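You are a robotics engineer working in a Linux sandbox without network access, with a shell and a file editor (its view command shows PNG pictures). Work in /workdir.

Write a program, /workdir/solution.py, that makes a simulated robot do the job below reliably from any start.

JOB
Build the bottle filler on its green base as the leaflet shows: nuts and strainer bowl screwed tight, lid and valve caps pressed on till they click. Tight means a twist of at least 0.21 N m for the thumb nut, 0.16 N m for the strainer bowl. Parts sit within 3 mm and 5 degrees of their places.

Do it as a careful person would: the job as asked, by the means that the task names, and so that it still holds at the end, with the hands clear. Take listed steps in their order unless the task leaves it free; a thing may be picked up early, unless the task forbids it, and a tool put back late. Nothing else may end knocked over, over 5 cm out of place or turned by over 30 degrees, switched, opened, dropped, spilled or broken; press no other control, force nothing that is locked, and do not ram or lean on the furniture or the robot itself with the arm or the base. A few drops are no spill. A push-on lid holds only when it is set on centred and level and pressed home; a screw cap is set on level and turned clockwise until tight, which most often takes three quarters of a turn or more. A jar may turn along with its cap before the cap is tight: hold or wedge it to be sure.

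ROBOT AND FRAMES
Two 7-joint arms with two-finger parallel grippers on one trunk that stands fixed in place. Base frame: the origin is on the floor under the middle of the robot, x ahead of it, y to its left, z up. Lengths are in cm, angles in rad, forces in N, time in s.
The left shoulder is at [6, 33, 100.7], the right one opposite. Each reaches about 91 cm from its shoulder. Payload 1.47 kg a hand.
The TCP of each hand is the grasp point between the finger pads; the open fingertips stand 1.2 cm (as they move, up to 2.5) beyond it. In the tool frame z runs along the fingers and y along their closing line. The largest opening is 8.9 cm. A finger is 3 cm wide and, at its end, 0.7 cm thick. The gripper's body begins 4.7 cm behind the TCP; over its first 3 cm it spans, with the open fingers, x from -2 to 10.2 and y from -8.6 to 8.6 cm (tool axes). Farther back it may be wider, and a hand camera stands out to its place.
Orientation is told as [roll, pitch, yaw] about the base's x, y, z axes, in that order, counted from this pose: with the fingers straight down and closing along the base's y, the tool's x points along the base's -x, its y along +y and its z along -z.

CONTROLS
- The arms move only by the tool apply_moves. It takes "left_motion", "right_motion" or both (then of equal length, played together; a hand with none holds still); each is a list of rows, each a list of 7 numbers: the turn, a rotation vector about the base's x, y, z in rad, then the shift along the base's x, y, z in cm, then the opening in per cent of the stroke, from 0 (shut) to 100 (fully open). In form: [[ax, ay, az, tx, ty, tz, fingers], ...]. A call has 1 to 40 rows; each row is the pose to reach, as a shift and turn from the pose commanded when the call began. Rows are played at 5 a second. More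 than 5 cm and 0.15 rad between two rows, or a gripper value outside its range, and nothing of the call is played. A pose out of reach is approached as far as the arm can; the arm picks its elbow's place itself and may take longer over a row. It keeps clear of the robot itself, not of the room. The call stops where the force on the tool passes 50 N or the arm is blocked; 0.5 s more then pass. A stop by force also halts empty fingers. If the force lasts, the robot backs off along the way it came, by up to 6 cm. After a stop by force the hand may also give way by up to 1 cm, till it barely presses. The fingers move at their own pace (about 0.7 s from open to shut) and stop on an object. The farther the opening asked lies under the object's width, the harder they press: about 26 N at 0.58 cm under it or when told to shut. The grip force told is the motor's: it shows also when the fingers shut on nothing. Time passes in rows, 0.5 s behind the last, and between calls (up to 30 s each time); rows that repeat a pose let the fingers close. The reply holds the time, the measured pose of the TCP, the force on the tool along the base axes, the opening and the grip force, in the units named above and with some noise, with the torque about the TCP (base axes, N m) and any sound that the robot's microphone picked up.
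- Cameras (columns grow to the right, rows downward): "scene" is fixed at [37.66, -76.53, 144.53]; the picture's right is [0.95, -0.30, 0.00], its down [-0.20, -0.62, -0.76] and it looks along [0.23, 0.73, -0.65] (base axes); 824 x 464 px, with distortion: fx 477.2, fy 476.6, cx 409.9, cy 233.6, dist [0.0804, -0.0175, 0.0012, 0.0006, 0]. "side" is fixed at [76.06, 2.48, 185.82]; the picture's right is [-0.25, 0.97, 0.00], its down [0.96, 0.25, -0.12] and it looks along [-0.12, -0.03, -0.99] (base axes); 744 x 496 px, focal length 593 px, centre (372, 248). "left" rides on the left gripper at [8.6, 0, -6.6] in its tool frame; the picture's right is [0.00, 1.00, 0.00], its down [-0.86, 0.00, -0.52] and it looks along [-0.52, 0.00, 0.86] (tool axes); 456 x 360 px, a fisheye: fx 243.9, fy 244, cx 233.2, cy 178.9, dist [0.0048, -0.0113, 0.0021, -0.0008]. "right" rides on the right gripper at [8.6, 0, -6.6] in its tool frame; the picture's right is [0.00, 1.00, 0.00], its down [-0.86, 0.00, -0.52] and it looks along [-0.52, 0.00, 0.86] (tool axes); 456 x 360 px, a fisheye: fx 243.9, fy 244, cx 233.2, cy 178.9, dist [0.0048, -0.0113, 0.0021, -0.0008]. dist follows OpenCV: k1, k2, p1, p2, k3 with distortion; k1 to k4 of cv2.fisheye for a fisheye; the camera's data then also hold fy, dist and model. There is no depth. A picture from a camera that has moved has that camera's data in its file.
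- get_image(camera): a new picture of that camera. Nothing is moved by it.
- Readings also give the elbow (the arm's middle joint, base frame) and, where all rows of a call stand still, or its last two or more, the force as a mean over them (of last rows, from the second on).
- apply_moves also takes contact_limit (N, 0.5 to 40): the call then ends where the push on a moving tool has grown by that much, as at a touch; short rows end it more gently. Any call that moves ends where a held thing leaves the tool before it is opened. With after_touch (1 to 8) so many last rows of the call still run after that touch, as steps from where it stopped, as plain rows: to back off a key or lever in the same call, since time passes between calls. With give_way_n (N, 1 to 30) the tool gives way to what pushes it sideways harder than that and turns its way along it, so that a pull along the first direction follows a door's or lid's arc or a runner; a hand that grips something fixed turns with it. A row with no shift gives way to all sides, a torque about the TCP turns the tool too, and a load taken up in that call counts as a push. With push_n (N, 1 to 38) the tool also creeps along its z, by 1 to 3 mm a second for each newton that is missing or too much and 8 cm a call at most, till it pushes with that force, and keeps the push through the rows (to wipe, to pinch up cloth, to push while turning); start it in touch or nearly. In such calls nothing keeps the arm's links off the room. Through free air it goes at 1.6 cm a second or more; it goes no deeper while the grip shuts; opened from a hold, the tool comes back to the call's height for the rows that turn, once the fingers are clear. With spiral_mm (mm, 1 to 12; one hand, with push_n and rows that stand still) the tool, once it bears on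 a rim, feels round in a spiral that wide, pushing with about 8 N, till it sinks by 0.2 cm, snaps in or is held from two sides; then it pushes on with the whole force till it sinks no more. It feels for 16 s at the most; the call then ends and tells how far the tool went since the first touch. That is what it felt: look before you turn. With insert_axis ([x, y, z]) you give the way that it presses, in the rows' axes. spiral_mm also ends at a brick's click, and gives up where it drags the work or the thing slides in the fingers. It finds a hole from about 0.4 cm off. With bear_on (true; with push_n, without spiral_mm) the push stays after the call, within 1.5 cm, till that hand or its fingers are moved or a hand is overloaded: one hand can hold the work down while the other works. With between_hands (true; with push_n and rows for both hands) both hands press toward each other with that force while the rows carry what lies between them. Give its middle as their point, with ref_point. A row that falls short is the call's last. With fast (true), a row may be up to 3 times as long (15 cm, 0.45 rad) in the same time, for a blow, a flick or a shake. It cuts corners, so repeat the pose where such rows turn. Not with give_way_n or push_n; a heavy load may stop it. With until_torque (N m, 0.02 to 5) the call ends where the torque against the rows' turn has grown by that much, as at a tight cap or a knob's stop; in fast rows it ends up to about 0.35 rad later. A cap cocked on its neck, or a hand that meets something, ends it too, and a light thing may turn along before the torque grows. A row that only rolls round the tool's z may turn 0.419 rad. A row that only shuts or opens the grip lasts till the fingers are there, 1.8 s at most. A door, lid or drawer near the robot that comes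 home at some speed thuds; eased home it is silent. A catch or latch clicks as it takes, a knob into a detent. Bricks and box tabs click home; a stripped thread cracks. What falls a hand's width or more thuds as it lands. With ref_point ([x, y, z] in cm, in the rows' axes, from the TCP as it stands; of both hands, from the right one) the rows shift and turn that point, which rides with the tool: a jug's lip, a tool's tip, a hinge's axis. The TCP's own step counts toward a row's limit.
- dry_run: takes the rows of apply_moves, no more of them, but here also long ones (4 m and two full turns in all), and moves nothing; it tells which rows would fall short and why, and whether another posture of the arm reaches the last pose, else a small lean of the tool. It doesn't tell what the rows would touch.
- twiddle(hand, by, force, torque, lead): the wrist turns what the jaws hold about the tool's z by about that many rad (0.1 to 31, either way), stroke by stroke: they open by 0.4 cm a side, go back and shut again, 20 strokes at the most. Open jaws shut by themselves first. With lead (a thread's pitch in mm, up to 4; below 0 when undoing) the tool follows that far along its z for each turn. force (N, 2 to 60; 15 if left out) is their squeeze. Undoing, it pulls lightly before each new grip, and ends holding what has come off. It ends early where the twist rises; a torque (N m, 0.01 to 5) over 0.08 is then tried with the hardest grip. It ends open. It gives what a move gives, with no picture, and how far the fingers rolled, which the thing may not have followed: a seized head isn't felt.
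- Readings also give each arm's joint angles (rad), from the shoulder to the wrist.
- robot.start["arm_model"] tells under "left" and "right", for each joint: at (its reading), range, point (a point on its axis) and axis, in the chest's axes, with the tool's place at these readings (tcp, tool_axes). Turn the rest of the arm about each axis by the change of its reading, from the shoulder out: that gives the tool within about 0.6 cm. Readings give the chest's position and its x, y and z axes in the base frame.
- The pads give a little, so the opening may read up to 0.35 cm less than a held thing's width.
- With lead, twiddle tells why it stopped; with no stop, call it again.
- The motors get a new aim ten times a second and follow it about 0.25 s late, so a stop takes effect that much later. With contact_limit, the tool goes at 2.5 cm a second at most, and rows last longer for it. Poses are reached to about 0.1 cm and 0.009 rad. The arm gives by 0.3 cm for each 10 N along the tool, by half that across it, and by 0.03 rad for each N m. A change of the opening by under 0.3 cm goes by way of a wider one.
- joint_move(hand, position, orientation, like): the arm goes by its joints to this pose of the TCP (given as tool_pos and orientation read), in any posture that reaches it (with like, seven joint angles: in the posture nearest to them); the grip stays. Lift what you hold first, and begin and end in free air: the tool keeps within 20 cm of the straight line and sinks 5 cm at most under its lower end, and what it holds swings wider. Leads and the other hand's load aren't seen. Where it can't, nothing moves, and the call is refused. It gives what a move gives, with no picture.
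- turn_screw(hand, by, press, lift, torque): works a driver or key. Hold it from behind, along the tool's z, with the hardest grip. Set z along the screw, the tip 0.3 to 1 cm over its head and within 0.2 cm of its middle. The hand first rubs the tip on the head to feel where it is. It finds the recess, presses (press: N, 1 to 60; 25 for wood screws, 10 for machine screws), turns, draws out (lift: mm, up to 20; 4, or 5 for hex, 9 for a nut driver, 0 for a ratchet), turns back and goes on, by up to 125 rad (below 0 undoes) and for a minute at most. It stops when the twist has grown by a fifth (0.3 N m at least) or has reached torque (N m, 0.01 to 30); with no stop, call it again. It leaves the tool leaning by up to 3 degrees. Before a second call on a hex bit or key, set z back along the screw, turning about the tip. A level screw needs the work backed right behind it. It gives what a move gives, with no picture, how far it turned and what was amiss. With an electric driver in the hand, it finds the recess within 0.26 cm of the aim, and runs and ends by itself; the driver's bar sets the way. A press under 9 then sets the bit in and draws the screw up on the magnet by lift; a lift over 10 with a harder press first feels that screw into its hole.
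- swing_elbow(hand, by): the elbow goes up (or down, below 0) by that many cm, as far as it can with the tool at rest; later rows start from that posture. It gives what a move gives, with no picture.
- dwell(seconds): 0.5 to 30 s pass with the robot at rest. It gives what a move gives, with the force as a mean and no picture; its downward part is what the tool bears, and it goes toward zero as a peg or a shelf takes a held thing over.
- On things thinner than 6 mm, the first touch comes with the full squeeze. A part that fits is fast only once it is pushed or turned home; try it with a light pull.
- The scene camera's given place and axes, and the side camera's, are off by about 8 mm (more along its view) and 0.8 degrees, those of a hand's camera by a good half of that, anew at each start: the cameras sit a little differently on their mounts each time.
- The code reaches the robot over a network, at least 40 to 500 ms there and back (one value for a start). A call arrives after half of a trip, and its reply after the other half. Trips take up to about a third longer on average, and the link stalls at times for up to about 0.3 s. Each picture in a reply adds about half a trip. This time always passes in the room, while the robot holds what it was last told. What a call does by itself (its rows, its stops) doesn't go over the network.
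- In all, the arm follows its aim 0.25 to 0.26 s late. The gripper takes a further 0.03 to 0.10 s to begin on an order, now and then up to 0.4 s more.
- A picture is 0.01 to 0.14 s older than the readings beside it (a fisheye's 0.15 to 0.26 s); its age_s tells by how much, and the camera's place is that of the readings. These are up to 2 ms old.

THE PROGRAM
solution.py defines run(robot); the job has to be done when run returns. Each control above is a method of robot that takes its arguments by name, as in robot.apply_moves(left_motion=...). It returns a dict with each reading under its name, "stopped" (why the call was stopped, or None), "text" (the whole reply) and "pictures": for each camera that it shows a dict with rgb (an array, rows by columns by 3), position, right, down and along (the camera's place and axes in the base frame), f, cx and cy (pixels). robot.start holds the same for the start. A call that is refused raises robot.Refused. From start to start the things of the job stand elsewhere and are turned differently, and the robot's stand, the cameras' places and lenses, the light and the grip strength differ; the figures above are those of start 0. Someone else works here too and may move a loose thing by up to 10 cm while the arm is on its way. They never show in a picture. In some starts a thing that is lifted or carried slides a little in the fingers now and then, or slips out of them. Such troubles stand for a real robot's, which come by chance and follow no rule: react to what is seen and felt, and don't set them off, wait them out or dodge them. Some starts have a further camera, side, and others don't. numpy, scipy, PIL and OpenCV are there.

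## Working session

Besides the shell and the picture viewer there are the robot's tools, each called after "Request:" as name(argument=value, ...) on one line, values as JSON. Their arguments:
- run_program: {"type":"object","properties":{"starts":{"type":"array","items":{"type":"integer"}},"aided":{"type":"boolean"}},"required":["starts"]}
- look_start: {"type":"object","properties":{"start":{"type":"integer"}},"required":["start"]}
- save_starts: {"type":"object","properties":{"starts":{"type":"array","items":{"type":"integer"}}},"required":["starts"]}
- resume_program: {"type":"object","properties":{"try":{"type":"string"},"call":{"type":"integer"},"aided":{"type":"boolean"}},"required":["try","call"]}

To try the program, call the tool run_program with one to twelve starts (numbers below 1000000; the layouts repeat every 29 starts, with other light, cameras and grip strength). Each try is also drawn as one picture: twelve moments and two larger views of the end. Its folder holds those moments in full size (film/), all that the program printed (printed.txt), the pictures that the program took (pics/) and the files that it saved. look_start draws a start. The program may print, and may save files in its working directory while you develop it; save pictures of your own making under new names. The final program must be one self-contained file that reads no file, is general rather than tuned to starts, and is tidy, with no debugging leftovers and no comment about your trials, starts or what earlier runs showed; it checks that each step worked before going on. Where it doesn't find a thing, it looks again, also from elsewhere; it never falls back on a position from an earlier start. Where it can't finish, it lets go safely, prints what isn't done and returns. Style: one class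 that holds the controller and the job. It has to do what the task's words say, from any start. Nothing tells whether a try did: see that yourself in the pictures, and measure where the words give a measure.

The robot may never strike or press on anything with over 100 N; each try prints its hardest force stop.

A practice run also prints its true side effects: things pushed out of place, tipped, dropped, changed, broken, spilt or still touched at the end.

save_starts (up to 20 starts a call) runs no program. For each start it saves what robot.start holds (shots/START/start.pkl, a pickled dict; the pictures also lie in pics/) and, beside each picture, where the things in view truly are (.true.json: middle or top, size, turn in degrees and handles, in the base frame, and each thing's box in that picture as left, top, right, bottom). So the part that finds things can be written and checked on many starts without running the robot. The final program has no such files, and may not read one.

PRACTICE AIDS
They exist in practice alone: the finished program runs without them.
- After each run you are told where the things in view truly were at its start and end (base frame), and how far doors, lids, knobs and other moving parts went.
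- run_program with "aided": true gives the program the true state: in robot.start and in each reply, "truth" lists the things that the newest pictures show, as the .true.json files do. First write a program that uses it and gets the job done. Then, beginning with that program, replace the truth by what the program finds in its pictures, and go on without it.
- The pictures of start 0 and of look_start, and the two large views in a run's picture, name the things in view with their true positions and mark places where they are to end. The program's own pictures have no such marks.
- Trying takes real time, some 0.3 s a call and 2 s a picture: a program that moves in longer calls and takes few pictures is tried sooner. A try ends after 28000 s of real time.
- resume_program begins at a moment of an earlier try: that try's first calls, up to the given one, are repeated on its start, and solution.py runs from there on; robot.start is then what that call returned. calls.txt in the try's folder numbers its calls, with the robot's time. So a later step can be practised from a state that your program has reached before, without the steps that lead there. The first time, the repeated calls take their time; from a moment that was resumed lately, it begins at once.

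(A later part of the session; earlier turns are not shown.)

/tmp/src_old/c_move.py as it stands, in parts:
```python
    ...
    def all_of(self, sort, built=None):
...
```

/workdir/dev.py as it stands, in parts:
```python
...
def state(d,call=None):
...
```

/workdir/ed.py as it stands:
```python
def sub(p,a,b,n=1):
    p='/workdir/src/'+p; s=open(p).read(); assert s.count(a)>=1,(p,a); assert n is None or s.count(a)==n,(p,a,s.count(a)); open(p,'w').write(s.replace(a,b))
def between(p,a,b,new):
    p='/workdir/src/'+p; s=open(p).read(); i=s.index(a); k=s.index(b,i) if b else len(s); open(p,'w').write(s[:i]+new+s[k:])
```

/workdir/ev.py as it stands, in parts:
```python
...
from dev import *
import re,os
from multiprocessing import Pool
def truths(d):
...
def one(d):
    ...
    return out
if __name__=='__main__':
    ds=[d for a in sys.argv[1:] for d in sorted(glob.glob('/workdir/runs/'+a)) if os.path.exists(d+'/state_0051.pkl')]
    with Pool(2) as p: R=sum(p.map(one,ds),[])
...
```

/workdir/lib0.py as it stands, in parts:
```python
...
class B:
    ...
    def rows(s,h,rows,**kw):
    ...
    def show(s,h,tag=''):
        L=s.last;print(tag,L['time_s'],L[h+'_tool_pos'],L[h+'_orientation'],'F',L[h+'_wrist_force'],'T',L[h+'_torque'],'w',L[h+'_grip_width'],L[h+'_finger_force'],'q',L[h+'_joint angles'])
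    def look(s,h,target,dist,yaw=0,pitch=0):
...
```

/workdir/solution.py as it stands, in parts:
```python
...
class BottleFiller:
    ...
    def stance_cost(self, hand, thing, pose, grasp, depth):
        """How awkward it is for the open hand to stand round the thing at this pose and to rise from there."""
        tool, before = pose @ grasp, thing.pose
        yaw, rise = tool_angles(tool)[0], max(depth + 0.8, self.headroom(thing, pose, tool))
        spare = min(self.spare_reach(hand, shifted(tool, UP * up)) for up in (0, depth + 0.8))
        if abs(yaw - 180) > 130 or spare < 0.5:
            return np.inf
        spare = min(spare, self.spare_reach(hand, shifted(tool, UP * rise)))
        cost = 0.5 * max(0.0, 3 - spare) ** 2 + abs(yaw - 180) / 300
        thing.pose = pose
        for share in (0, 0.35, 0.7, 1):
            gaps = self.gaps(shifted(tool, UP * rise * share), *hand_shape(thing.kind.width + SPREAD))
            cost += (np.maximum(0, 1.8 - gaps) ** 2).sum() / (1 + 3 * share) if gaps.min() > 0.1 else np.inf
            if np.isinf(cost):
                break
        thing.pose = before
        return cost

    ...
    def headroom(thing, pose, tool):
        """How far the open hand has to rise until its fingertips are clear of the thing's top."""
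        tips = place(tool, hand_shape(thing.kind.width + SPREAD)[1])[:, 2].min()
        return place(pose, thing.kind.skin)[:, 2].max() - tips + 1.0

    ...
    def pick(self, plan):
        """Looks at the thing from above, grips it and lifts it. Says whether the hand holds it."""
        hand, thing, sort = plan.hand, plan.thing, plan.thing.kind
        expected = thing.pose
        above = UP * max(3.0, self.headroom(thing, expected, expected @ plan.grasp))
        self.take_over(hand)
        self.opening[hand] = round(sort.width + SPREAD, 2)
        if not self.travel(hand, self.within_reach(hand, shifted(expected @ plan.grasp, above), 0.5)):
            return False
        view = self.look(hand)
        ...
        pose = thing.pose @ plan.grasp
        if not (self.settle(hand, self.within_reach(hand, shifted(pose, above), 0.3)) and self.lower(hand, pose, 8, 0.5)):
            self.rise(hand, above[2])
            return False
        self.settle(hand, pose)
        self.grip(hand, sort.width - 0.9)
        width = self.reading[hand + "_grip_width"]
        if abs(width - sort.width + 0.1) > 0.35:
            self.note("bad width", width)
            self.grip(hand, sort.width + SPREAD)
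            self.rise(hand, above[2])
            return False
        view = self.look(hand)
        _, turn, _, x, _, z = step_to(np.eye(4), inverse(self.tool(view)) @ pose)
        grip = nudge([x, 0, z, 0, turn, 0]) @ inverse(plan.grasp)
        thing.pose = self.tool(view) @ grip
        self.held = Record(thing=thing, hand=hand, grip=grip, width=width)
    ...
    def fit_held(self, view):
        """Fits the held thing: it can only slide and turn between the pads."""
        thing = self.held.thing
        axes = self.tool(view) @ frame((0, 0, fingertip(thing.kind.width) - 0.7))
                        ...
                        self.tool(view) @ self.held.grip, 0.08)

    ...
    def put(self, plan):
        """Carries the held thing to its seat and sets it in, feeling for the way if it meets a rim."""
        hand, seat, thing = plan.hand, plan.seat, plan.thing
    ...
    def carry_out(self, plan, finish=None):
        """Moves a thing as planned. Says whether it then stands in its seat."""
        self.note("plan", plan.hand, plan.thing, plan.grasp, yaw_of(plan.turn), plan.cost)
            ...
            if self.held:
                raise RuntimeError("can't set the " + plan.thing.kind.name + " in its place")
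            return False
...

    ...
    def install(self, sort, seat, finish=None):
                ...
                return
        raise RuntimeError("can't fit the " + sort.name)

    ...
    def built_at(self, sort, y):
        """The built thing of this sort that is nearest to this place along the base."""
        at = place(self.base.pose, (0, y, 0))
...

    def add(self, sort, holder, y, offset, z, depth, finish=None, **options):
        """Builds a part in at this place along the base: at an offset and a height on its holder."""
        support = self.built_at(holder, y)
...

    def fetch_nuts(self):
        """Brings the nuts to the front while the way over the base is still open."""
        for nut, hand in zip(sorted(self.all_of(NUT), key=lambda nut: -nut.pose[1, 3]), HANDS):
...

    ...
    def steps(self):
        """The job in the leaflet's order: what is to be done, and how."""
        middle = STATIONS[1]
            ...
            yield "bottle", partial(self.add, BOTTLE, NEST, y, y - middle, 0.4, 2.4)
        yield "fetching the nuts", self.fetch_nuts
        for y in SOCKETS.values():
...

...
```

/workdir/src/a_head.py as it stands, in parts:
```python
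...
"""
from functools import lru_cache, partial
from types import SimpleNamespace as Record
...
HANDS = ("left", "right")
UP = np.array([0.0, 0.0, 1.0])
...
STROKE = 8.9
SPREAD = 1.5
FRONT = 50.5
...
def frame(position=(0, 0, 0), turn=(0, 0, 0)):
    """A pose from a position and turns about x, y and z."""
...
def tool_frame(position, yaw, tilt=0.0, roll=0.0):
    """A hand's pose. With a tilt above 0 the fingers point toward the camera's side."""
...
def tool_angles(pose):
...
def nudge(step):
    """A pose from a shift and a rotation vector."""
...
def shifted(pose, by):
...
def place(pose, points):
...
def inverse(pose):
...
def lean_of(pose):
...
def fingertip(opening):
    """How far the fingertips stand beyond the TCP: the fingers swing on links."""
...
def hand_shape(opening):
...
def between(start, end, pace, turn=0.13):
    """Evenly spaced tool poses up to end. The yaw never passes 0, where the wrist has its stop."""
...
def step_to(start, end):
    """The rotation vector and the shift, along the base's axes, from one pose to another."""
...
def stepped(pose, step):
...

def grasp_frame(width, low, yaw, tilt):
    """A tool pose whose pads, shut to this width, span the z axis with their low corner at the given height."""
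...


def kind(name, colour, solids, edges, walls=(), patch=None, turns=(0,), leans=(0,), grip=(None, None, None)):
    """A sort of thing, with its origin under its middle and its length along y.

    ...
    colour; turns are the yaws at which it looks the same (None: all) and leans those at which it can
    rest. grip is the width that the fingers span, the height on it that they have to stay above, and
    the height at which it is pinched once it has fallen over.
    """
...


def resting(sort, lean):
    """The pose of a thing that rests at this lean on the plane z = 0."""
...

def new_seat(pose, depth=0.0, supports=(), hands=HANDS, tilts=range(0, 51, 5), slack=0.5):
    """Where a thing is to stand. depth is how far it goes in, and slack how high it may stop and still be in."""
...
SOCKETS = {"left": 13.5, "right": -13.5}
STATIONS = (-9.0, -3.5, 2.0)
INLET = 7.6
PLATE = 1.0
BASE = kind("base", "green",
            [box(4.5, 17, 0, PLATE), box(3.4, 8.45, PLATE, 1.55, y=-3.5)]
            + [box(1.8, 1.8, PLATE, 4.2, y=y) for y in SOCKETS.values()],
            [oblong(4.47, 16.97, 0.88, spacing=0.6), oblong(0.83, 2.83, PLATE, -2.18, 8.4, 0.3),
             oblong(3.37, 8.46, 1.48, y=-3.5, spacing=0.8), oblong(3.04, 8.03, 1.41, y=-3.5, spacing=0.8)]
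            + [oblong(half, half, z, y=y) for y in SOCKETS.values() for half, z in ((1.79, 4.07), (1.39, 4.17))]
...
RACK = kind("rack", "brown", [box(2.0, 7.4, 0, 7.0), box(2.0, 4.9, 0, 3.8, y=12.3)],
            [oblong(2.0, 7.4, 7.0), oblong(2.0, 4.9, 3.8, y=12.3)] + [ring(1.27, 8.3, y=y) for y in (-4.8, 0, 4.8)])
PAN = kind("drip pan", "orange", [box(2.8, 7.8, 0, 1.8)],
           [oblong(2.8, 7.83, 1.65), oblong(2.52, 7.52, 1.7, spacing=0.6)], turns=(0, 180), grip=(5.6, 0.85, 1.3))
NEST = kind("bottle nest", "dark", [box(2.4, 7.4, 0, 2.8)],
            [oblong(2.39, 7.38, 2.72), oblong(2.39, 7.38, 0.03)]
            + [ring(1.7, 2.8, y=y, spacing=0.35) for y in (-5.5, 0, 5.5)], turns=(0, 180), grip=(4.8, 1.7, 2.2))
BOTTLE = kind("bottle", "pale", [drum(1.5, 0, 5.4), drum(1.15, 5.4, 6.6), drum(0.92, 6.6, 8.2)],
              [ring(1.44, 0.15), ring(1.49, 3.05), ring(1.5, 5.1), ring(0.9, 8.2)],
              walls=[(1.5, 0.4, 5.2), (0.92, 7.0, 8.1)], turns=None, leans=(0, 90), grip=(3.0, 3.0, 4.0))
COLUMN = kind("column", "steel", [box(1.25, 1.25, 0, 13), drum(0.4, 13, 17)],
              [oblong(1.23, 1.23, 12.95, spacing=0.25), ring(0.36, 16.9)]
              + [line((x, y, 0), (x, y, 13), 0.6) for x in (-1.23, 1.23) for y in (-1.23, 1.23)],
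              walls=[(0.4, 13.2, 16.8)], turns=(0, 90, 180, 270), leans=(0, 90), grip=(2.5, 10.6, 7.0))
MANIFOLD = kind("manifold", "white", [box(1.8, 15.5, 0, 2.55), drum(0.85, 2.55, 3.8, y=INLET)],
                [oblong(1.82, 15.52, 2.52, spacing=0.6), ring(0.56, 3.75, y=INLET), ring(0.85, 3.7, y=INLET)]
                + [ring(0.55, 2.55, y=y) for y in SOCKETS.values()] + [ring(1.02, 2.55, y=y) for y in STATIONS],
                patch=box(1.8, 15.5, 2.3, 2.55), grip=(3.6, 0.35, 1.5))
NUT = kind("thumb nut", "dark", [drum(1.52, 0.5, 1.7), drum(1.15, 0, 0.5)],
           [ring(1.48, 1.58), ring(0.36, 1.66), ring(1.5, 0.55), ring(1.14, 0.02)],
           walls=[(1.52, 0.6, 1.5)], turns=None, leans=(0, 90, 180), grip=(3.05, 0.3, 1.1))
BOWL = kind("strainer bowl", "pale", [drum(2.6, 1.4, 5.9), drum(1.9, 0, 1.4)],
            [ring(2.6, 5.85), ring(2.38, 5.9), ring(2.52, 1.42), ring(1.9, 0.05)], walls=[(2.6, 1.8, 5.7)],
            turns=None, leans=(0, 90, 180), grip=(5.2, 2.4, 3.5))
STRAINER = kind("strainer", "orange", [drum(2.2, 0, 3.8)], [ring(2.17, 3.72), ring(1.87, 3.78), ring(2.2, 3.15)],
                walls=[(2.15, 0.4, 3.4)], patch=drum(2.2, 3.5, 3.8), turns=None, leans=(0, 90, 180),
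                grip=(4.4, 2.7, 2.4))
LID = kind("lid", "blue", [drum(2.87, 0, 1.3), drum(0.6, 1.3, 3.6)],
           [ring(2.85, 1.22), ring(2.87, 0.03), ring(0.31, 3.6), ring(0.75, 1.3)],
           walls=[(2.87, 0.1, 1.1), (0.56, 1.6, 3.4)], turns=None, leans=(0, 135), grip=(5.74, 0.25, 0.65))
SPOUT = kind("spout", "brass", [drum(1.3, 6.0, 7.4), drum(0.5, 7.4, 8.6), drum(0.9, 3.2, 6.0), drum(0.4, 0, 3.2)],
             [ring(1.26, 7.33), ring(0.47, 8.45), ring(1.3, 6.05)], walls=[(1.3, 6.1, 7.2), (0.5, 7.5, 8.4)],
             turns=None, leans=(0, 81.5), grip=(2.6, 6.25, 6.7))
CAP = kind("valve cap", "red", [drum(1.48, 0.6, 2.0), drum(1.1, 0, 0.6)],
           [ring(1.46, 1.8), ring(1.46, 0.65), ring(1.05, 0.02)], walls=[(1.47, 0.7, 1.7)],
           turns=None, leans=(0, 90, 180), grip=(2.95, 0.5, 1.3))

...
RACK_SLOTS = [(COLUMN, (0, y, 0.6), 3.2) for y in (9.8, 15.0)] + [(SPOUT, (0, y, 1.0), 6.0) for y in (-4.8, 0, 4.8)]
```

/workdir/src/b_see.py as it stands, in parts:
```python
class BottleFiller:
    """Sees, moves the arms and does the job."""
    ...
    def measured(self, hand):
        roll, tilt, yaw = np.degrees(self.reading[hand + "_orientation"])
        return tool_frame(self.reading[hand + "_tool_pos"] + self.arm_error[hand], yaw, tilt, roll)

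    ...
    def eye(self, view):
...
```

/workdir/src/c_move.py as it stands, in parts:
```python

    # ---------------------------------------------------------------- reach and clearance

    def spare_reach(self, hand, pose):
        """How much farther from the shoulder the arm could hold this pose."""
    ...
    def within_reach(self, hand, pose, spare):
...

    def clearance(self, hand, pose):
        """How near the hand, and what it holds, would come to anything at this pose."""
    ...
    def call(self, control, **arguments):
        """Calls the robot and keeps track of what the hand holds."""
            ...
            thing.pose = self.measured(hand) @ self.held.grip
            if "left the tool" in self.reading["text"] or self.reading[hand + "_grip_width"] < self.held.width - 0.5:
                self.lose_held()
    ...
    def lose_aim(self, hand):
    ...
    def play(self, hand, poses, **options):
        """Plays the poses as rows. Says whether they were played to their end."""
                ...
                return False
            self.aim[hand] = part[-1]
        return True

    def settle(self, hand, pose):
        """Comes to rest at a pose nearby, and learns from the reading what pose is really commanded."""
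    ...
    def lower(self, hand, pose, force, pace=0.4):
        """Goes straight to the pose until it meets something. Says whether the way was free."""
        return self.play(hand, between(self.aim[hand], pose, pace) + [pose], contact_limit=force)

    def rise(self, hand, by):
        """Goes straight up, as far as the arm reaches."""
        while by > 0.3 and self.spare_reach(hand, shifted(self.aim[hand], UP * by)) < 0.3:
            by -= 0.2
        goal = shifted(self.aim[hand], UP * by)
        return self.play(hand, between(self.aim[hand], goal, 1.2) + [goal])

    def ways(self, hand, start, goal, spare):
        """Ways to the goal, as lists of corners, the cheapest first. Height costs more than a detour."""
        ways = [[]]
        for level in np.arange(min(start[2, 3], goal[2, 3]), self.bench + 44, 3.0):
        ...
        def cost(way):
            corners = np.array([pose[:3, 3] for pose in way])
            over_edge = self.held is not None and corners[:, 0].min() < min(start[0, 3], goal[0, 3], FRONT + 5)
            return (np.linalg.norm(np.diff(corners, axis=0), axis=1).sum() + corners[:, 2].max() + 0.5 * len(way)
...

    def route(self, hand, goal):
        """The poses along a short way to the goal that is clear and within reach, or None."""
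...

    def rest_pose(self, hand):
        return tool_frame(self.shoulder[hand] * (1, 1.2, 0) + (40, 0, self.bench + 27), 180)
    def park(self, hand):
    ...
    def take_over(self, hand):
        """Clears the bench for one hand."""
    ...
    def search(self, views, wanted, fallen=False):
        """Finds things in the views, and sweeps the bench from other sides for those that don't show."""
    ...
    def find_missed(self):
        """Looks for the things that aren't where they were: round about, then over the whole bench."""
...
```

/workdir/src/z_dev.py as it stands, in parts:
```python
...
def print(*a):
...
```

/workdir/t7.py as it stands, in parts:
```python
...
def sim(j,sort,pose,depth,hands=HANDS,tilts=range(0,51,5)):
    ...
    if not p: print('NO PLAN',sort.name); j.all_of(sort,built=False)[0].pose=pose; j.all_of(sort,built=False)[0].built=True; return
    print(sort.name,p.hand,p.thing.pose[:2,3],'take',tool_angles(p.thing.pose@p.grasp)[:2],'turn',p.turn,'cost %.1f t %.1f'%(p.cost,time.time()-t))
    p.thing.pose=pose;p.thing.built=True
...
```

View /workdir/v/a.png

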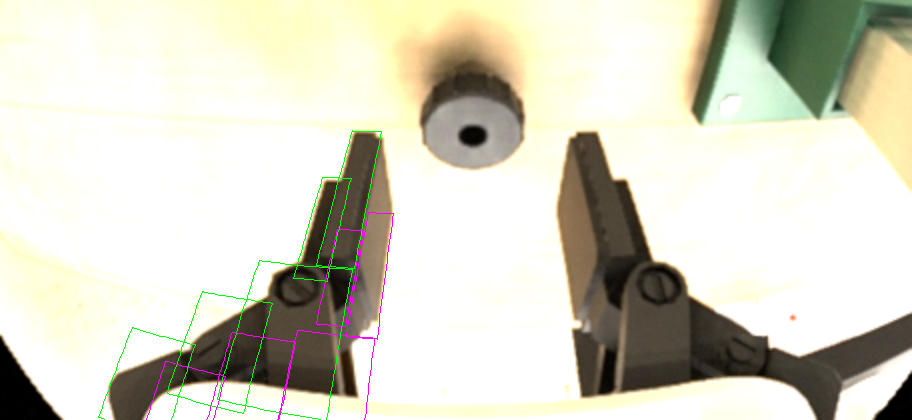

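```bash
cd /workdir; export OMP_NUM_THREADS=1 OPENBLAS_NUM_THREADS=1; cp -r src /tmp/src_v3; cat > src/d_job.py <<'E'

    # ---------------------------------------------------------------- choosing grasps

    @staticmethod
    def grasps(thing, seat):
        """Tool poses in the thing's frame that suit how it rests now and how it is to rest, each with a cost."""
        sort, leans = thing.kind, (lean_of(thing.pose), lean_of(seat.pose))
        if max(leans) < 45:
            return [(grasp_frame(sort.width, sort.hold_above, tilt), (tilt / 16) ** 2) for tilt in seat.tilts]
        end, low = (frame((0, 0, sort.height), (180, 0, 0)), 0.3) if max(leans) > 135 else (np.eye(4), sort.pinch)
        return [(end @ grasp_frame(sort.width, low, tilt, sideways=True), 0.0) for tilt in (80, 72, 65, 58, -30)]

    @staticmethod
    def headroom(thing, pose, tool):
        """How far the open hand has to rise until its fingertips are clear of the thing's top."""
        tips = place(tool, hand_shape(thing.kind.width + SPREAD)[1])[:, 2].min()
        return place(pose, thing.kind.skin)[:, 2].max() - tips + 1.0

    def stance_cost(self, hand, thing, pose, grasp, depth):
        """How awkward it is for the open hand to stand round the thing at this pose and to rise from there."""
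        tool, before = pose @ grasp, thing.pose
        yaw, _, roll = tool_angles(tool)
        spare = min(self.spare_reach(hand, shifted(tool, UP * up)) for up in (0, depth + 0.8))
        if abs(yaw - 180) > 130 or abs(roll) > 6 or spare < 0.5:
            return np.inf
        rise = max(depth + 0.8, self.headroom(thing, pose, tool))
        spare = min(spare, self.spare_reach(hand, shifted(tool, UP * rise)))
        cost = 0.5 * max(0.0, 3 - spare) ** 2 + abs(yaw - 180) / 300
        thing.pose = pose
        for share in (0, 0.35, 0.7, 1):
            gaps = self.gaps(shifted(tool, UP * rise * share), *hand_shape(thing.kind.width + SPREAD))
            cost += (np.maximum(0, 1.8 - gaps) ** 2).sum() / (1 + 3 * share) if gaps.min() > 0.1 else np.inf
            if np.isinf(cost):
                break
        thing.pose = before
        return cost

    def can_carry(self, plan):
        start = shifted(plan.thing.pose, UP * (plan.thing.sunk + 1.5)) @ plan.grasp
        goal = shifted(plan.seat.pose @ plan.turn, UP * (plan.seat.depth + 0.8)) @ plan.grasp
        load = Record(thing=plan.thing, grip=inverse(plan.grasp))
        return self.route(plan.hand, self.within_reach(plan.hand, start, 0.3), goal, load) is not None

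    def plan(self, thing, seat, whim=0.0):
        """The cheapest way to take the thing and put it in the seat, or None. A whim varies the choice."""
        sort, options = thing.kind, []
        yaws = np.arange(0, 360, 10) if sort.turns is None else np.unique((90 + np.array(sort.turns + (180,))) % 360)
        turn = (yaws[None] - yaws[:, None]) % 360

        def first_sound(limit):
            options.sort(key=lambda option: option.cost)
            while options and options[0].cost < limit:
                option = options.pop(0)
                if self.can_carry(option):
                    return option
            return None

        for grasp, price in self.grasps(thing, seat):
            best = first_sound(price + 4)
            if best:
                return best
            grasps = [frame(turn=(0, 0, yaw)) @ grasp for yaw in yaws]
            for hand in seat.hands:
                take = np.array([self.stance_cost(hand, thing, thing.pose, each, thing.sunk) for each in grasps])
                if np.isinf(take.min()):
                    continue
                put = np.array([self.stance_cost(hand, thing, seat.pose, each, seat.depth) for each in grasps])
                cost = take[:, None] + put + np.minimum(turn, 360 - turn) / 300 + price
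                cost += whim * (self.random.random() + self.random.random((len(yaws), 1)) + self.random.random(len(yaws)))
                if sort.turns is not None:
                    cost[~np.isin(turn, sort.turns)] = np.inf
                i, k = np.unravel_index(cost.argmin(), cost.shape)
                options.append(Record(thing=thing, hand=hand, grasp=grasps[i], seat=seat, cost=cost[i, k],
                                      turn=frame(turn=(0, 0, turn[i, k]))))
        return first_sound(np.inf)

    def free_spots(self, thing, hand, rest):
        """Places on the bench, well apart, with room for the thing resting so. Those come first that are
        near, and that this hand reaches from straight above."""
        spots, chosen = [], []
        for x in np.arange(FRONT + 6, FRONT + 16, 3.0):
            for y in np.arange(-52, 48, 2.5):
                pose = frame((x, y, self.bench)) @ rest
                room = min(self.gaps(pose, thing.kind.solids, thing.kind.skin, thing)[1:], default=5.0)
                spare = self.spare_reach(hand, tool_frame((x, y, self.bench + 8), 180))
                if room > 3.5 and (x < 62 or abs(y) > 24):
                    away = np.linalg.norm(pose[:2, 3] - thing.pose[:2, 3])
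                    spots.append((away + 30 * max(0.0, 5 - room) + 100 * (spare < 4), pose))
        for _, pose in sorted(spots, key=lambda spot: spot[0]):
            if all(np.linalg.norm(pose[:2, 3] - other[:2, 3]) > 7 for other in chosen):
                chosen.append(pose)
        return chosen

    def better_seats(self, thing, hand):
        """Where a thing can go that can't be built in from where it is: upright if it can be, else lying
        across the bench, from where it can be stood up."""
        sort, lean = thing.kind, lean_of(thing.pose)
        if sort is SPOUT:
            for slot in self.all_of(RACK)[0].pose @ [frame(at) for part, at, _ in RACK_SLOTS if part is SPOUT]:
                if all(np.linalg.norm(other.pose[:3, 3] - slot[:3, 3]) > 2 for other in self.all_of(SPOUT)):
                    yield new_seat(slot, 6.0)
        elif lean < 135:
            yield from (new_seat(spot) for spot in self.free_spots(thing, hand, np.eye(4)))
        if lean > 45:
            for yaw in (90, -90):
                rest = frame(turn=(0, 0, yaw)) @ resting(sort, sort.leans[1])
                yield from (new_seat(spot) for spot in self.free_spots(thing, hand, rest)[:4])

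    # ---------------------------------------------------------------- taking and putting

    def pick(self, plan):
        """Looks at the thing from above, grips it and lifts it. Says whether the hand holds it."""
        hand, thing, sort = plan.hand, plan.thing, plan.thing.kind
        expected = thing.pose
        above = UP * max(3.0, self.headroom(thing, expected, expected @ plan.grasp))
        self.take_over(hand)
        self.opening[hand] = round(sort.width + SPREAD, 2)
        if not self.travel(hand, self.within_reach(hand, shifted(expected @ plan.grasp, above), 0.5)):
            return False
        view = self.look(hand)
        self.take_stock(view)
        thing.missed = thing.missed or not self.is_there([view], thing)
        self.note("pick", hand, thing, self.aim[hand])
        if any(other.missed for other in self.things) or np.abs(step_to(expected, thing.pose)[3:]).max() > 1.0:
            return False
        pose = thing.pose @ plan.grasp
        if not (self.settle(hand, self.within_reach(hand, shifted(pose, above), 0.3)) and self.lower(hand, pose, 8, 0.5)):
            self.rise(hand, above[2])
            return False
        self.settle(hand, pose)
        self.grip(hand, sort.width - 0.9)
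        width = self.reading[hand + "_grip_width"]
        if abs(width - sort.width + 0.1) > 0.35:
            self.note("bad width", width)
            self.grip(hand, sort.width + SPREAD)
            self.rise(hand, above[2])
            return False
        view = self.look(hand)
        _, turn, _, x, _, z = step_to(np.eye(4), inverse(self.tool(view)) @ pose)
        grip = nudge([x, 0, z, 0, turn, 0]) @ inverse(plan.grasp)
        thing.pose = self.tool(view) @ grip
        self.held = Record(thing=thing, hand=hand, grip=grip, width=width)
        seen = self.fit_held(view)
        self.note("gripped", width, thing, seen)
        thing.trace = self.traced(view, thing, seen.pose)
        self.rise(hand, thing.sunk + 1.5)
        thing.sunk = 0.0
        return self.held is not None

    def fit_held(self, view):
        """Fits the held thing: it can only slide and turn between the pads."""
        thing = self.held.thing
        axes = self.tool(view) @ frame((0, 0, fingertip(thing.kind.width) - 0.7))
        doubt = np.array([0.2, 0.02, 0.25, 0, 0.04, 0])
        return self.fit([view], thing, doubt, axes, self.tool(view) @ self.held.grip, loyal=0.08)

    def check_grip(self):
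        """Measures how the thing sits in the fingers now."""
        held = self.held
        view = self.look(held.hand)
        result = self.fit_held(view)
        grip = inverse(self.tool(view)) @ result.pose
        slide = step_to(held.grip, grip)
        self.note("held", held.thing, self.reading[held.hand + "_grip_width"], slide * (57, 57, 57, 1, 1, 1), result.agree)
        if result.agree > 0.4 and (np.linalg.norm(slide[3:]) > 0.2 or np.linalg.norm(slide[:3]) > 0.04):
            held.grip = grip
            held.thing.pose = result.pose

    def misfit(self, goal):
        """How high the held thing stands over the goal, and, if one end is caught, the way to the low end."""
        self.check_grip()
        thing = self.held.thing
        rocked = (thing.pose[:3, 2] - goal[:3, 2]) * thing.kind.half[1] * (1, 1, 0)
        return thing.pose[2, 3] - goal[2, 3], rocked if np.linalg.norm(rocked) > 0.2 else None

    def put(self, plan):
        """Carries the held thing to its seat and sets it in, feeling for the way if it meets a rim."""
        hand, seat, thing = plan.hand, plan.seat, plan.thing
        goal = seat.pose @ plan.turn

        def tool_at(height):
            return shifted(goal, UP * height) @ inverse(self.held.grip)

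        if not self.travel(hand, tool_at(seat.depth + 0.8)) or not self.held:
            return False
        for _ in range(4):
            self.check_grip()
            if not self.settle(hand, tool_at(seat.depth + 0.5)) or not self.held:
                return False
            self.lower(hand, tool_at(-0.6), 5, 0.2)
            if not self.held:
                return False
            self.note("down", thing, step_to(goal, thing.pose) * (57, 57, 57, 1, 1, 1), self.reading[hand + "_wrist_force"])
            height, rocked = self.misfit(goal)
            if height > seat.slack and rocked is None:
                self.play(hand, [self.aim[hand]] * 2, push_n=8, spiral_mm=5, insert_axis=[0, 0, -1])
                self.lose_aim(hand)
                if not self.held:
                    return False
                self.note("felt", thing, step_to(goal, thing.pose) * (57, 57, 57, 1, 1, 1), self.reading[hand + "_wrist_force"])
                height, rocked = self.misfit(goal)
            if height <= seat.slack and rocked is None:
                return True
            if rocked is not None:
                goal = shifted(goal, 0.15 * rocked / np.linalg.norm(rocked))
            if not self.rise(hand, seat.depth + 0.8 - height) or not self.held:
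                return False
        return False

    def let_go(self, plan):
        """Opens the hand and lifts it clear. Says whether a picture then shows the thing in its seat."""
        hand, thing, seat = plan.hand, plan.thing, plan.seat
        self.held, thing.trace, thing.sunk = None, None, seat.depth
        thing.pose = shifted(seat.pose, (thing.pose[:3, 3] - seat.pose[:3, 3]) * (1, 1, 0))
        self.grip(hand, thing.kind.width + SPREAD)
        self.rise(hand, max(3.0, self.headroom(thing, thing.pose, self.aim[hand])))
        self.settle(hand, self.aim[hand])
        view = self.look(hand)
        turning = 0.01 * (thing.kind.turns is not None or lean_of(seat.pose) > 45)
        level = self.fit([view], thing, np.array([0.12, 0.12, 0, 0, 0, turning]))
        free = self.fit([view], thing, np.array([0.2, 0.2, 0.2, 0.02, 0.02, turning]), start=level.pose)
        self.note("placed", thing, level, free)
        if level.agree < 0.45:
            thing.missed = True
            return False
        if thing.kind.half[1] > 5 and lean_of(free.pose) > 1.6 and free.agree > level.agree + 0.15:
            thing.pose = free.pose
            return False
        thing.pose = shifted(thing.pose, (level.pose[:3, 3] - thing.pose[:3, 3]) / 2)
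        return True

    def put_away(self, plan):
        """Sets a thing that didn't go into its seat down again, resting as it was taken."""
        thing = plan.thing
        for seat in self.better_seats(thing, plan.hand):
            for yaw in sorted(thing.kind.turns or range(0, 360, 30), key=lambda yaw: min(yaw, 360 - yaw)):
                other = Record(thing=thing, hand=plan.hand, seat=seat, turn=frame(turn=(0, 0, yaw)))
                grasp = other.turn @ inverse(self.held.grip)
                if self.stance_cost(plan.hand, thing, seat.pose, grasp, seat.depth) < np.inf:
                    if self.put(other):
                        self.let_go(other)
                    if not self.held:
                        return
                    break
        raise RuntimeError("can't set the " + thing.kind.name + " down")

    def carry_out(self, plan):
        """Moves a thing as planned. Says whether it then stands in its seat."""
        self.note("plan", plan.hand, plan.thing, plan.thing.pose @ plan.grasp, plan.seat.pose @ plan.turn @ plan.grasp, plan.cost)
        if not self.pick(plan):
            return False
        if not self.put(plan):
            if self.held:
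                self.put_away(plan)
            return False
        self.checkpoint(plan=plan)
        fast = plan.seat.fasten is None or plan.seat.fasten(plan)
        return not plan.thing.missed and self.let_go(plan) and fast

    def rearrange(self, thing, hand, whim):
        """Moves a thing to a handier place. Says whether it then stands upright there."""
        plan = next(filter(None, (self.plan(thing, seat, whim) for seat in self.better_seats(thing, hand))), None)
        if plan is None:
            raise RuntimeError("can't get hold of the " + thing.kind.name)
        return self.carry_out(plan) and lean_of(thing.pose) < 45

    def install(self, sort, seat):
        """Takes a loose thing of this sort and builds it in. Once one is chosen, it stays with that one."""
        self.find_missed()
        loose = self.all_of(sort, built=False)
        for attempt in range(8):
            plans = [self.plan(thing, seat, 0.5 * attempt) for thing in loose]
            plan = min(filter(None, plans), key=lambda plan: plan.cost, default=None)
            if plan and self.carry_out(plan):
                plan.thing.built = True
                return
            loose = [plan.thing if plan else min(loose, key=lambda thing: thing.pose[0, 3])]
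            if not plan:
                self.rearrange(loose[0], seat.hands[0], 0.5 * attempt)
            self.find_missed()
        raise RuntimeError("can't fit the " + sort.name)

    # ---------------------------------------------------------------- fastening

    def screw_tight(self, torque, pitch, plan):
        """Turns the held part down its thread. Says whether it took the torque twice running, and is down."""
        hand, thing = plan.hand, plan.thing
        at, stops = self.aim[hand][:3, 3].copy(), 0
        lowest = at[2] - (thing.pose[2, 3] - plan.seat.pose[2, 3])
        self.held = None
        self.opening[hand] = round(thing.kind.width + SPREAD, 2)
        for _ in range(8):
            text = self.call("twiddle", hand=hand, by=14, force=20, torque=torque, lead=10 * pitch)["text"]
            self.lose_aim(hand)
            rolled = float(re.search(r"rolled: *(-?[\d.]+)", text).group(1))
            self.note("twiddle", self.measured(hand), self.reading[hand + "_grip_width"])
            stops = (stops if rolled < 1.5 else 0) + ("rose to the torque" in text)
            at[2] = max(lowest, at[2] - pitch * rolled / (2 * np.pi))
            self.settle(hand, tool_frame(at, 180 if stops > 1 else tool_angles(self.aim[hand])[0]))
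            if stops > 1:
                break
        thing.pose, thing.trace = shifted(thing.pose, UP * (plan.seat.pose[2, 3] - thing.pose[2, 3])), None
        self.note("screwed", thing, self.fit([self.look(hand)], thing, np.array([0.1, 0.1, 0.3, 0, 0, 0])))
        return stops > 1

    def press_home(self, plan):
        hand = plan.hand
        self.lower(hand, shifted(self.aim[hand], -1.8 * UP), 30, 0.1)
        if self.held:
            self.note("pressed", self.held.thing, step_to(plan.seat.pose, self.held.thing.pose)[3:], self.reading[hand + "_wrist_force"])
            self.check_grip()
        return True

    # ---------------------------------------------------------------- the job

    def built_at(self, sort, y):
        """The built thing of this sort that is nearest to this place along the base."""
        at = place(self.base.pose, (0, y, 0))
        return min(self.all_of(sort, built=True), key=lambda thing: np.linalg.norm(thing.pose[:2, 3] - at[:2]))

    def add(self, sort, holder, y, offset, z, depth, **options):
        """Builds a part in at this place along the base: at an offset and a height on its holder."""
        self.install(sort, new_seat(self.built_at(holder, y).pose @ frame((0, offset, z)), depth, **options))

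    def fetch_nuts(self):
        """Brings the nuts to the front while the way over the base is still open."""
        for nut, hand in zip(sorted(self.all_of(NUT), key=lambda nut: -nut.pose[1, 3]), HANDS):
            for attempt in range(6):
                self.find_missed()
                if self.rearrange(nut, hand, 0.5 * attempt):
                    break

    def add_manifold(self):
        left, right = (place(self.built_at(COLUMN, y).pose, (0, 0, 13)) for y in SOCKETS.values())
        yaw = np.degrees(np.arctan2(right[0] - left[0], left[1] - right[1]))
        self.install(MANIFOLD, new_seat(frame((left + right) / 2, (0, 0, yaw)), 4.0))

    def steps(self):
        """The job in the leaflet's order: what is to be done, and how."""
        middle = STATIONS[1]
        yield "survey", self.survey
        yield "drip pan", partial(self.add, PAN, BASE, middle, middle, PLATE, 0.55, slack=0.3)
        yield "bottle nest", partial(self.add, NEST, PAN, middle, 0, 0.4, 1.4)
        for y in STATIONS:
            yield "bottle", partial(self.add, BOTTLE, NEST, y, y - middle, 0.4, 2.4)
        yield "fetching the nuts", self.fetch_nuts
        for y in SOCKETS.values():
            yield "column", partial(self.add, COLUMN, BASE, y, y, PLATE, 3.2)
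        yield "manifold", self.add_manifold
        for hand, y in SOCKETS.items():
            yield "thumb nut", partial(self.add, NUT, COLUMN, y, 0, 15.55, 1.45, hands=[hand], tilts=[0], slack=1.2,
                                       fasten=partial(self.screw_tight, 0.3, 0.125))
        yield "strainer bowl", partial(self.add, BOWL, MANIFOLD, INLET, INLET, 2.55, 1.25, hands=["left"], tilts=[0],
                                       slack=0.95, fasten=partial(self.screw_tight, 0.24, 0.2))
        yield "strainer", partial(self.add, STRAINER, BOWL, INLET, 0, 3.0, 2.9, slack=1.0)
        yield "lid", partial(self.add, LID, BOWL, INLET, 0, 4.9, 1.2, slack=1.5, fasten=self.press_home)
        for y in STATIONS[::-1]:
            yield "spout", partial(self.add, SPOUT, MANIFOLD, y, y, 2.55 - 6.0, 6.0)
        for y in STATIONS[::-1]:
            yield "valve cap", partial(self.add, CAP, SPOUT, y, 0, 7.4, 1.2, slack=1.4, fasten=self.press_home)

    def build(self):
        for _, step in list(self.steps())[self.done:]:
            step()
            self.done += 1
            self.checkpoint()
        for hand in HANDS:
            self.park(hand)

    def work(self):
        self.build()


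def run(robot):
    BottleFiller(robot).work()
E
python3 - <<'E'
from ed import *
sub('a_head.py','SPREAD = 1.5','SPREAD = 1.0')
sub('a_head.py','from functools import','import re\nfrom functools import')
between('a_head.py','def grasp_frame','def kind','''def grasp_frame(width, low, tilt, sideways=False):
    """A tool pose whose pads, shut to this width, span the z axis with their low corner at the given height.
    Sideways, they also stay off the bench while the thing lies on its side."""
    pose, tip = tool_frame((0, 0, 0), 0, tilt), fingertip(width)
    across, *corners = place(pose, [(-0.8 * np.clip(tilt / 30, -1, 1), 0, tip), (-1.5, 0, tip), (1.5, 0, tip)])
    if sideways:
        side = -np.sign(tilt)
        across[0] = side * (max(side * corner[0] for corner in corners) - min(width / 2 - 0.35, 1.3))
    return shifted(pose, (-across[0], 0, low - min(corner[2] for corner in corners)))


''')
between('a_head.py','def new_seat','SOCKETS','''def new_seat(pose, depth=0.0, hands=HANDS, tilts=range(0, 61, 5), slack=0.5, fasten=None):
    """Where a thing is to stand. depth is how far it goes in, and slack how high it may stop and still be in."""
    return Record(pose=pose, depth=depth, hands=hands, tilts=tilts, slack=slack, fasten=fasten)


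''')
sub('a_head.py','grip is the width that the fingers span, the height on it that they have to stay above, and\n    the height at which it is pinched once it has fallen over.','grip is the width that the fingers span, and the height on it that they have to stay above:\n    while it stands, and once it has fallen over.')
for a,b in (('(3.0, 3.0, 4.0)','(3.0, 3.0, 2.8)'),('(2.5, 10.6, 7.0)','(2.5, 10.6, 5.5)'),('(3.05, 0.3, 1.1)','(3.05, 0.3, 0.3)'),('(5.2, 2.4, 3.5)','(5.2, 2.4, 1.8)'),('(4.4, 2.7, 2.4)','(4.4, 2.7, 1.2)'),('(5.74, 0.25, 0.65)','(5.74, 0.25, 0.25)'),('(2.6, 6.25, 6.7)','(2.6, 6.25, 6.2)'),('(2.95, 0.5, 1.3)','(2.95, 0.5, 0.3)')):
    sub('a_head.py',a,b)
sub('a_head.py','leans=(0, 135), grip','grip')
between('c_move.py','    def clearance','    # ------','''    def clearance(self, hand, pose, load=None):
        """How near the hand, and its load, would come to anything at this pose."""
        if load is None:
            return self.gaps(pose, *hand_shape(self.opening[hand])).min()
        thing = load.thing
        return min(self.gaps(pose, *hand_shape(thing.kind.width), thing).min(),
                   self.gaps(pose @ load.grip, thing.kind.solids, thing.kind.skin, thing).min())

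''')
between('c_move.py','    def rise','    def ways','''    def rise(self, hand, by):
        """Goes straight up. Where the arm is too short for that, an empty hand leans; else it stops lower."""
        start = self.aim[hand]
        yaw, tilt, roll = tool_angles(start)
        goals = [tool_frame(start[:3, 3] + UP * by, yaw, tilt + lean, roll) for lean in range(0, 1 if self.held else 22, 3)]
        goals += [shifted(start, UP * less) for less in np.arange(by, 0, -0.2)]
        goal = next((goal for goal in goals if self.spare_reach(hand, goal) > 0.3), start)
        return self.play(hand, between(start, goal, 1.2) + [goal])

''')
sub('c_move.py','def ways(self, hand, start, goal, spare):','def ways(self, hand, start, goal, spare, load):')
sub('c_move.py','over_edge = self.held is not None and','over_edge = load is not None and')
between('c_move.py','    def route','    def rest_pose','''    def route(self, hand, start, goal, load):
        """The poses along a short way that is clear and within reach, or None."""
        spare = min(2.0, self.spare_reach(hand, start), self.spare_reach(hand, goal))
        ends = [(pose[:3, 3], self.clearance(hand, pose, load)) for pose in (start, goal)]
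        known = {}

        def is_clear(pose, margin):
            needed = min([margin] + [gap - 0.25 + 0.25 * np.linalg.norm(pose[:3, 3] - at) for at, gap in ends])
            return self.clearance(hand, pose, load) > needed

        def leg_is_clear(a, b, margin):
            key = a.tobytes(), b.tobytes(), margin
            if key not in known:
                poses = between(a, b, min(1.5, 1.5 * margin), 0.07)
                known[key] = all(is_clear(self.within_reach(hand, poses[index], spare), margin)
                                 for index in self.random.permutation(len(poses)))
            return known[key]

        ways = self.ways(hand, start, goal, spare, load)
        for margin in (2.0, 1.0, 0.6):
            for way in ways:
                legs = [(a, b) for a, b in zip(way, way[1:]) if not np.allclose(a, b)]
                if all(leg_is_clear(a, b, margin) for a, b in legs):
                    path = [start]
                    for a, b in legs:
                        for pose in between(a, b, 3.0 if load else 4.4):
                            path += between(path[-1], self.within_reach(hand, pose, spare), 4.8, 0.148)
                        path.append(path[-1])
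                    return path[1:]
        return None

    def travel(self, hand, goal):
        """Goes to the goal by a clear way, rising first if it is hemmed in. Says whether it got there."""
        path = self.route(hand, self.aim[hand], goal, self.held)
        if path is None and self.clearance(hand, self.aim[hand], self.held) < 2 and self.rise(hand, 3.0):
            path = self.route(hand, self.aim[hand], goal, self.held)
        return path is not None and self.play(hand, path) and self.settle(hand, goal)

''')
sub('c_move.py','''            self.aim[hand] = part[-1]
        return True
''','''            self.aim[hand] = part[-1]
        return True
''')
E
cat > mock.py <<'E'
"""kinematic dry run of the planner on the worlds of runs: mock.py RUNGLOB..."""
from ev import *
class Fake:
    Refused=RuntimeError
    def __init__(s,j): s.j=j; s.pose={h:j.rest_pose(h) for h in HANDS}; s.t=0; s.open={h:8.9 for h in HANDS}
    def reply(s):
        r={'stopped':None,'text':'rolled: 0.1 rose to the torque click','time_s':s.t}
        for h in HANDS:
            y,t,ro=np.radians(tool_angles(s.pose[h])); r[h+'_orientation']=[ro,t,y]; r[h+'_tool_pos']=s.pose[h][:3,3]
            r[h+'_grip_width']=s.open[h]; r[h+'_wrist_force']=r[h+'_torque']=[0,0,0]
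        return r
    def apply_moves(s,left_motion=None,right_motion=None,**o):
        h='left' if left_motion else 'right'; rows=np.array(left_motion or right_motion)
        d=np.diff(np.vstack([np.zeros(7),rows]),axis=0)
        assert np.linalg.norm(d[:,3:6],axis=1).max()<=5
        ps=[s.pose[h]]+[stepped(s.pose[h],r[:6]) for r in rows]
        assert max(np.linalg.norm(step_to(a,b)[:3]) for a,b in zip(ps,ps[1:]))<=.15
        sp=min(s.j.spare_reach(h,p) for p in ps)
        if sp<0.2: print('  SPARE',sp)
        s.pose[h]=ps[-1]; s.t+=.2*len(rows)+.8
        if o.get('contact_limit')==5: s.pose[h]=shifted(ps[-1],UP*.6); s.j.touch=True
        o=rows[-1,6]*.089
        s.open[h]=o+.9 if s.j.held or abs(o-s.open[h]+.9+SPREAD)<.05 or (abs(o+.9-s.open[h])<.05) else o
        r=s.reply()
        if s.j.__dict__.pop('touch',0): r['stopped']='touch'
        return r
    def twiddle(s,**k): return s.reply()
class Mock(BottleFiller):
    def look(s,h): return Record(at=s.measured(h))
    def tool(s,v): return v.at
    def take_stock(s,v): pass
    def is_there(s,v,t): return True
    def fit(s,v,t,doubt,axes=None,start=None,loyal=0): return Record(pose=t.pose if start is None else start,agree=1,count=1)
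    def traced(s,*a): return None
    def press_home(s,p): return True
    def checkpoint(s,**k): pass
    def note(s,*a):
        if a[0]=='plan': print('%4.0f'%s.robot.t,a[1],a[2].kind.name,a[2].pose[:2,3].round(0),'take',tool_angles(a[3])[:2].round(0),'put',tool_angles(a[4])[:2].round(0),'cost %.1f'%a[5],end=' ')
        if a[0]=='placed': print('->',a[1].pose[:3,3].round(0),'cpu %.1f'%(time.process_time()-s.t0),s.info); s.t0=time.process_time(); s.info=''
    def route(s,h,a,g,load):
        p=super().route(h,a,g,load)
        if p is None: print('(no route%s)'%(' PLANNED' if load is None or load is s.held else ''),end=' ')
        elif s.held:
            P=np.array([(q@s.held.grip)[:3,3] for q in p]); s.info='len %.0f maxz %.0f minx %.0f gap %.1f'%(np.linalg.norm(np.diff(P,axis=0),axis=1).sum(),P[:,2].max()-74,P[:,0].min(),min(s.clearance(h,q,load) for q in p[3:-4] or p))
        return p
def world(d):
    j=state(d,51); j.__class__=Mock; j.arm_error={h:np.zeros(3) for h in HANDS}
    j.robot=Fake(j); j.reading=j.robot.reply(); j.aim=dict(j.robot.pose); j.done=1; j.t0=time.process_time(); j.info=''
    return j
def go(d):
    import contextlib
    b=io.StringIO()
    with contextlib.redirect_stdout(b):
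        j=world(d); print('START',d[-12:])
        try: j.build()
        except Exception:
            import traceback; print(traceback.format_exc())
    return b.getvalue()
if __name__=='__main__':
    with Pool(2) as p:
        for m in p.imap(go,[d for a in sys.argv[1:] for d in sorted(glob.glob('/workdir/runs/'+a))]): print(m,flush=True)
E
python3 mock.py 015_start10 015_start0
```

```text
START /015_start10
   0 left drip pan [55. 33.] take [96. 15.] put [90. 15.] cost 10.1 -> [69. -3. 75.] cpu 2.4 len 54 maxz 7 minx 55 gap 3.3
  28 left bottle nest [66. 34.] take [259.  20.] put [90. 20.] cost 11.2 -> [69. -3. 75.] cpu 2.3 len 45 maxz 10 minx 66 gap 2.3
  63 left bottle [73. 43.] take [170.  15.] put [140.  15.] cost 8.3 -> [69. -8. 76.] cpu 9.1 len 59 maxz 7 minx 67 gap 3.0
  95 left bottle [73. 34.] take [160.  10.] put [120.  10.] cost 7.6 -> [69. -3. 76.] cpu 6.5 len 45 maxz 7 minx 67 gap 3.0
 125 left bottle [73. 24.] take [150.   5.] put [120.   5.] cost 7.2 -> [69.  3. 76.] cpu 3.7 len 24 maxz 7 minx 69 gap 3.3
 153 left thumb nut [83. 13.] take [210.  45.] put [190.  45.] cost 24.0 -> [66. 26. 74.] cpu 2.0 len 28 maxz 7 minx 66 gap 2.7
 180 right thumb nut [81. -1.] take [210.  25.] put [190.  25.] cost 14.9 -> [ 56. -40.  74.] cpu 6.2 len 65 maxz 13 minx 56 gap 2.8
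 213 right column [ 73. -28.] take [270.  35.] put [180.  35.] cost 10.5 -> [69. 14. 75.] cpu 4.1 len 53 maxz 8 minx 63 gap 1.1
 246 right column [ 73. -22.] take [180.   5.] put [180.   5.] cost 5.1 -> [ 69. -13.  75.] cpu 0.8 len 11 maxz 8 minx 69 gap 0.8
 275 left manifold [59. -3.] take [103.  20.] put [90. 20.] cost 9.5 -> [56.  0. 74.] cpu 4.6 len 32 maxz 22 minx 56 gap 3.8
 348 left manifold [56.  0.] take [90. 20.] put [90. 20.] cost 10.4 -> [56.  0. 74.] cpu 2.9 len 32 maxz 22 minx 56 gap 3.8
 412 left manifold [56.  0.] take [90. 20.] put [90. 20.] cost 11.2 -> [56.  0. 74.] cpu 2.9 len 32 maxz 22 minx 56 gap 3.8
 476 left manifold [56.  0.] take [90. 20.] put [90. 20.] cost 10.9 -> [56.  0. 74.] cpu 2.7 len 32 maxz 22 minx 56 gap 3.8
 540 left manifold [56.  0.] take [90. 20.] put [90. 20.] cost 12.1 -> [56.  0. 74.] cpu 2.8 len 32 maxz 22 minx 56 gap 3.8
 605 right manifold [56.  0.] take [270.  30.] put [270.  30.] cost 12.8 -> [56.  0. 74.] cpu 2.9 len 32 maxz 22 minx 56 gap 8.7
 678 right manifold [56.  0.] take [270.  20.] put [270.  20.] cost 13.3 -> [56.  1. 74.] cpu 2.8 len 31 maxz 22 minx 56 gap 3.8
 744 right manifold [56.  1.] take [270.  30.] put [270.  30.] cost 12.2 -> [56.  0. 74.] cpu 2.9 len 32 maxz 22 minx 56 gap 8.7
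Traceback (most recent call last):
  File "/workdir/mock.py", line 55, in go
    try: j.build()
         ~~~~~~~^^
  File "<string>", line 1308, in build
  File "<string>", line 1280, in add_manifold
  File "<string>", line 1225, in install
RuntimeError: can't fit the manifold


START s/015_start0
   0 left drip pan [58. 32.] take [91. 15.] put [90. 15.] cost 13.0 -> [69. -2. 75.] cpu 2.2 len 52 maxz 7 minx 58 gap 3.3
  28 left bottle nest [66. 28.] take [271.  15.] put [90. 15.] cost 10.1 -> [69. -2. 75.] cpu 1.6 len 42 maxz 7 minx 60 gap 3.3
  62 left bottle [75. 41.] take [170.  15.] put [140.  15.] cost 8.3 -> [69. -8. 76.] cpu 9.6 len 56 maxz 10 minx 69 gap 2.3
  94 left bottle [74. 23.] take [160.  10.] put [120.  10.] cost 7.6 -> [69. -2. 76.] cpu 7.3 len 28 maxz 7 minx 69 gap 3.3
 123 left bottle [73. 31.] take [150.   5.] put [120.   5.] cost 7.2 -> [69.  3. 76.] cpu 3.8 len 30 maxz 7 minx 69 gap 3.3
 152 left thumb nut [78.  6.] take [160.  15.] put [160.  15.] cost 13.0 -> [66. 26. 74.] cpu 4.2 len 30 maxz 7 minx 66 gap 2.8
 176 right thumb nut [81. -2.] take [210.  25.] put [190.  25.] cost 14.7 -> [ 66. -50.  74.] cpu 8.1 len 88 maxz 13 minx 61 gap 2.8
 211 right column [ 73. -27.] take [270.  35.] put [180.  35.] cost 10.5 -> [69. 15. 75.] cpu 4.3 len 53 maxz 8 minx 63 gap 1.1
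 244 right column [ 73. -22.] take [180.   5.] put [180.   5.] cost 5.1 -> [ 69. -12.  75.] cpu 0.8 len 11 maxz 8 minx 69 gap 0.8
 273 left manifold [56.  1.] take [93. 20.] put [90. 20.] cost 9.5 -> [56.  3. 74.] cpu 3.1 len 31 maxz 22 minx 56 gap 3.8
 346 left manifold [56.  3.] take [90. 20.] put [90. 20.] cost 10.2 -> [56.  3. 74.] cpu 2.9 len 31 maxz 22 minx 56 gap 3.8
 410 left manifold [56.  3.] take [90. 20.] put [90. 20.] cost 11.2 -> [56.  3. 74.] cpu 2.7 len 31 maxz 22 minx 56 gap 3.8
 474 left manifold [56.  3.] take [90. 20.] put [90. 20.] cost 11.9 -> [56.  3. 74.] cpu 2.7 len 31 maxz 22 minx 56 gap 3.8
 538 left manifold [56.  3.] take [90. 20.] put [90. 20.] cost 11.8 -> [56.  3. 74.] cpu 2.6 len 31 maxz 22 minx 56 gap 3.8
 602 left manifold [56.  3.] take [90. 25.] put [90. 25.] cost 13.4 -> [56.  3. 74.] cpu 2.9 len 32 maxz 22 minx 56 gap 3.8
 668 left manifold [56.  3.] take [90. 30.] put [90. 30.] cost 13.9 -> [56.  3. 74.] cpu 2.9 len 32 maxz 22 minx 56 gap 8.7
 733 left manifold [56.  3.] take [90. 10.] put [90. 10.] cost 13.3 -> [56.  3. 74.] cpu 2.8 len 31 maxz 22 minx 56 gap 3.8
Traceback (most recent call last):
  File "/workdir/mock.py", line 55, in go
    try: j.build()
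         ~~~~~~~^^
  File "<string>", line 1308, in build
  File "<string>", line 1280, in add_manifold
  File "<string>", line 1225, in install
RuntimeError: can't fit the manifold
```

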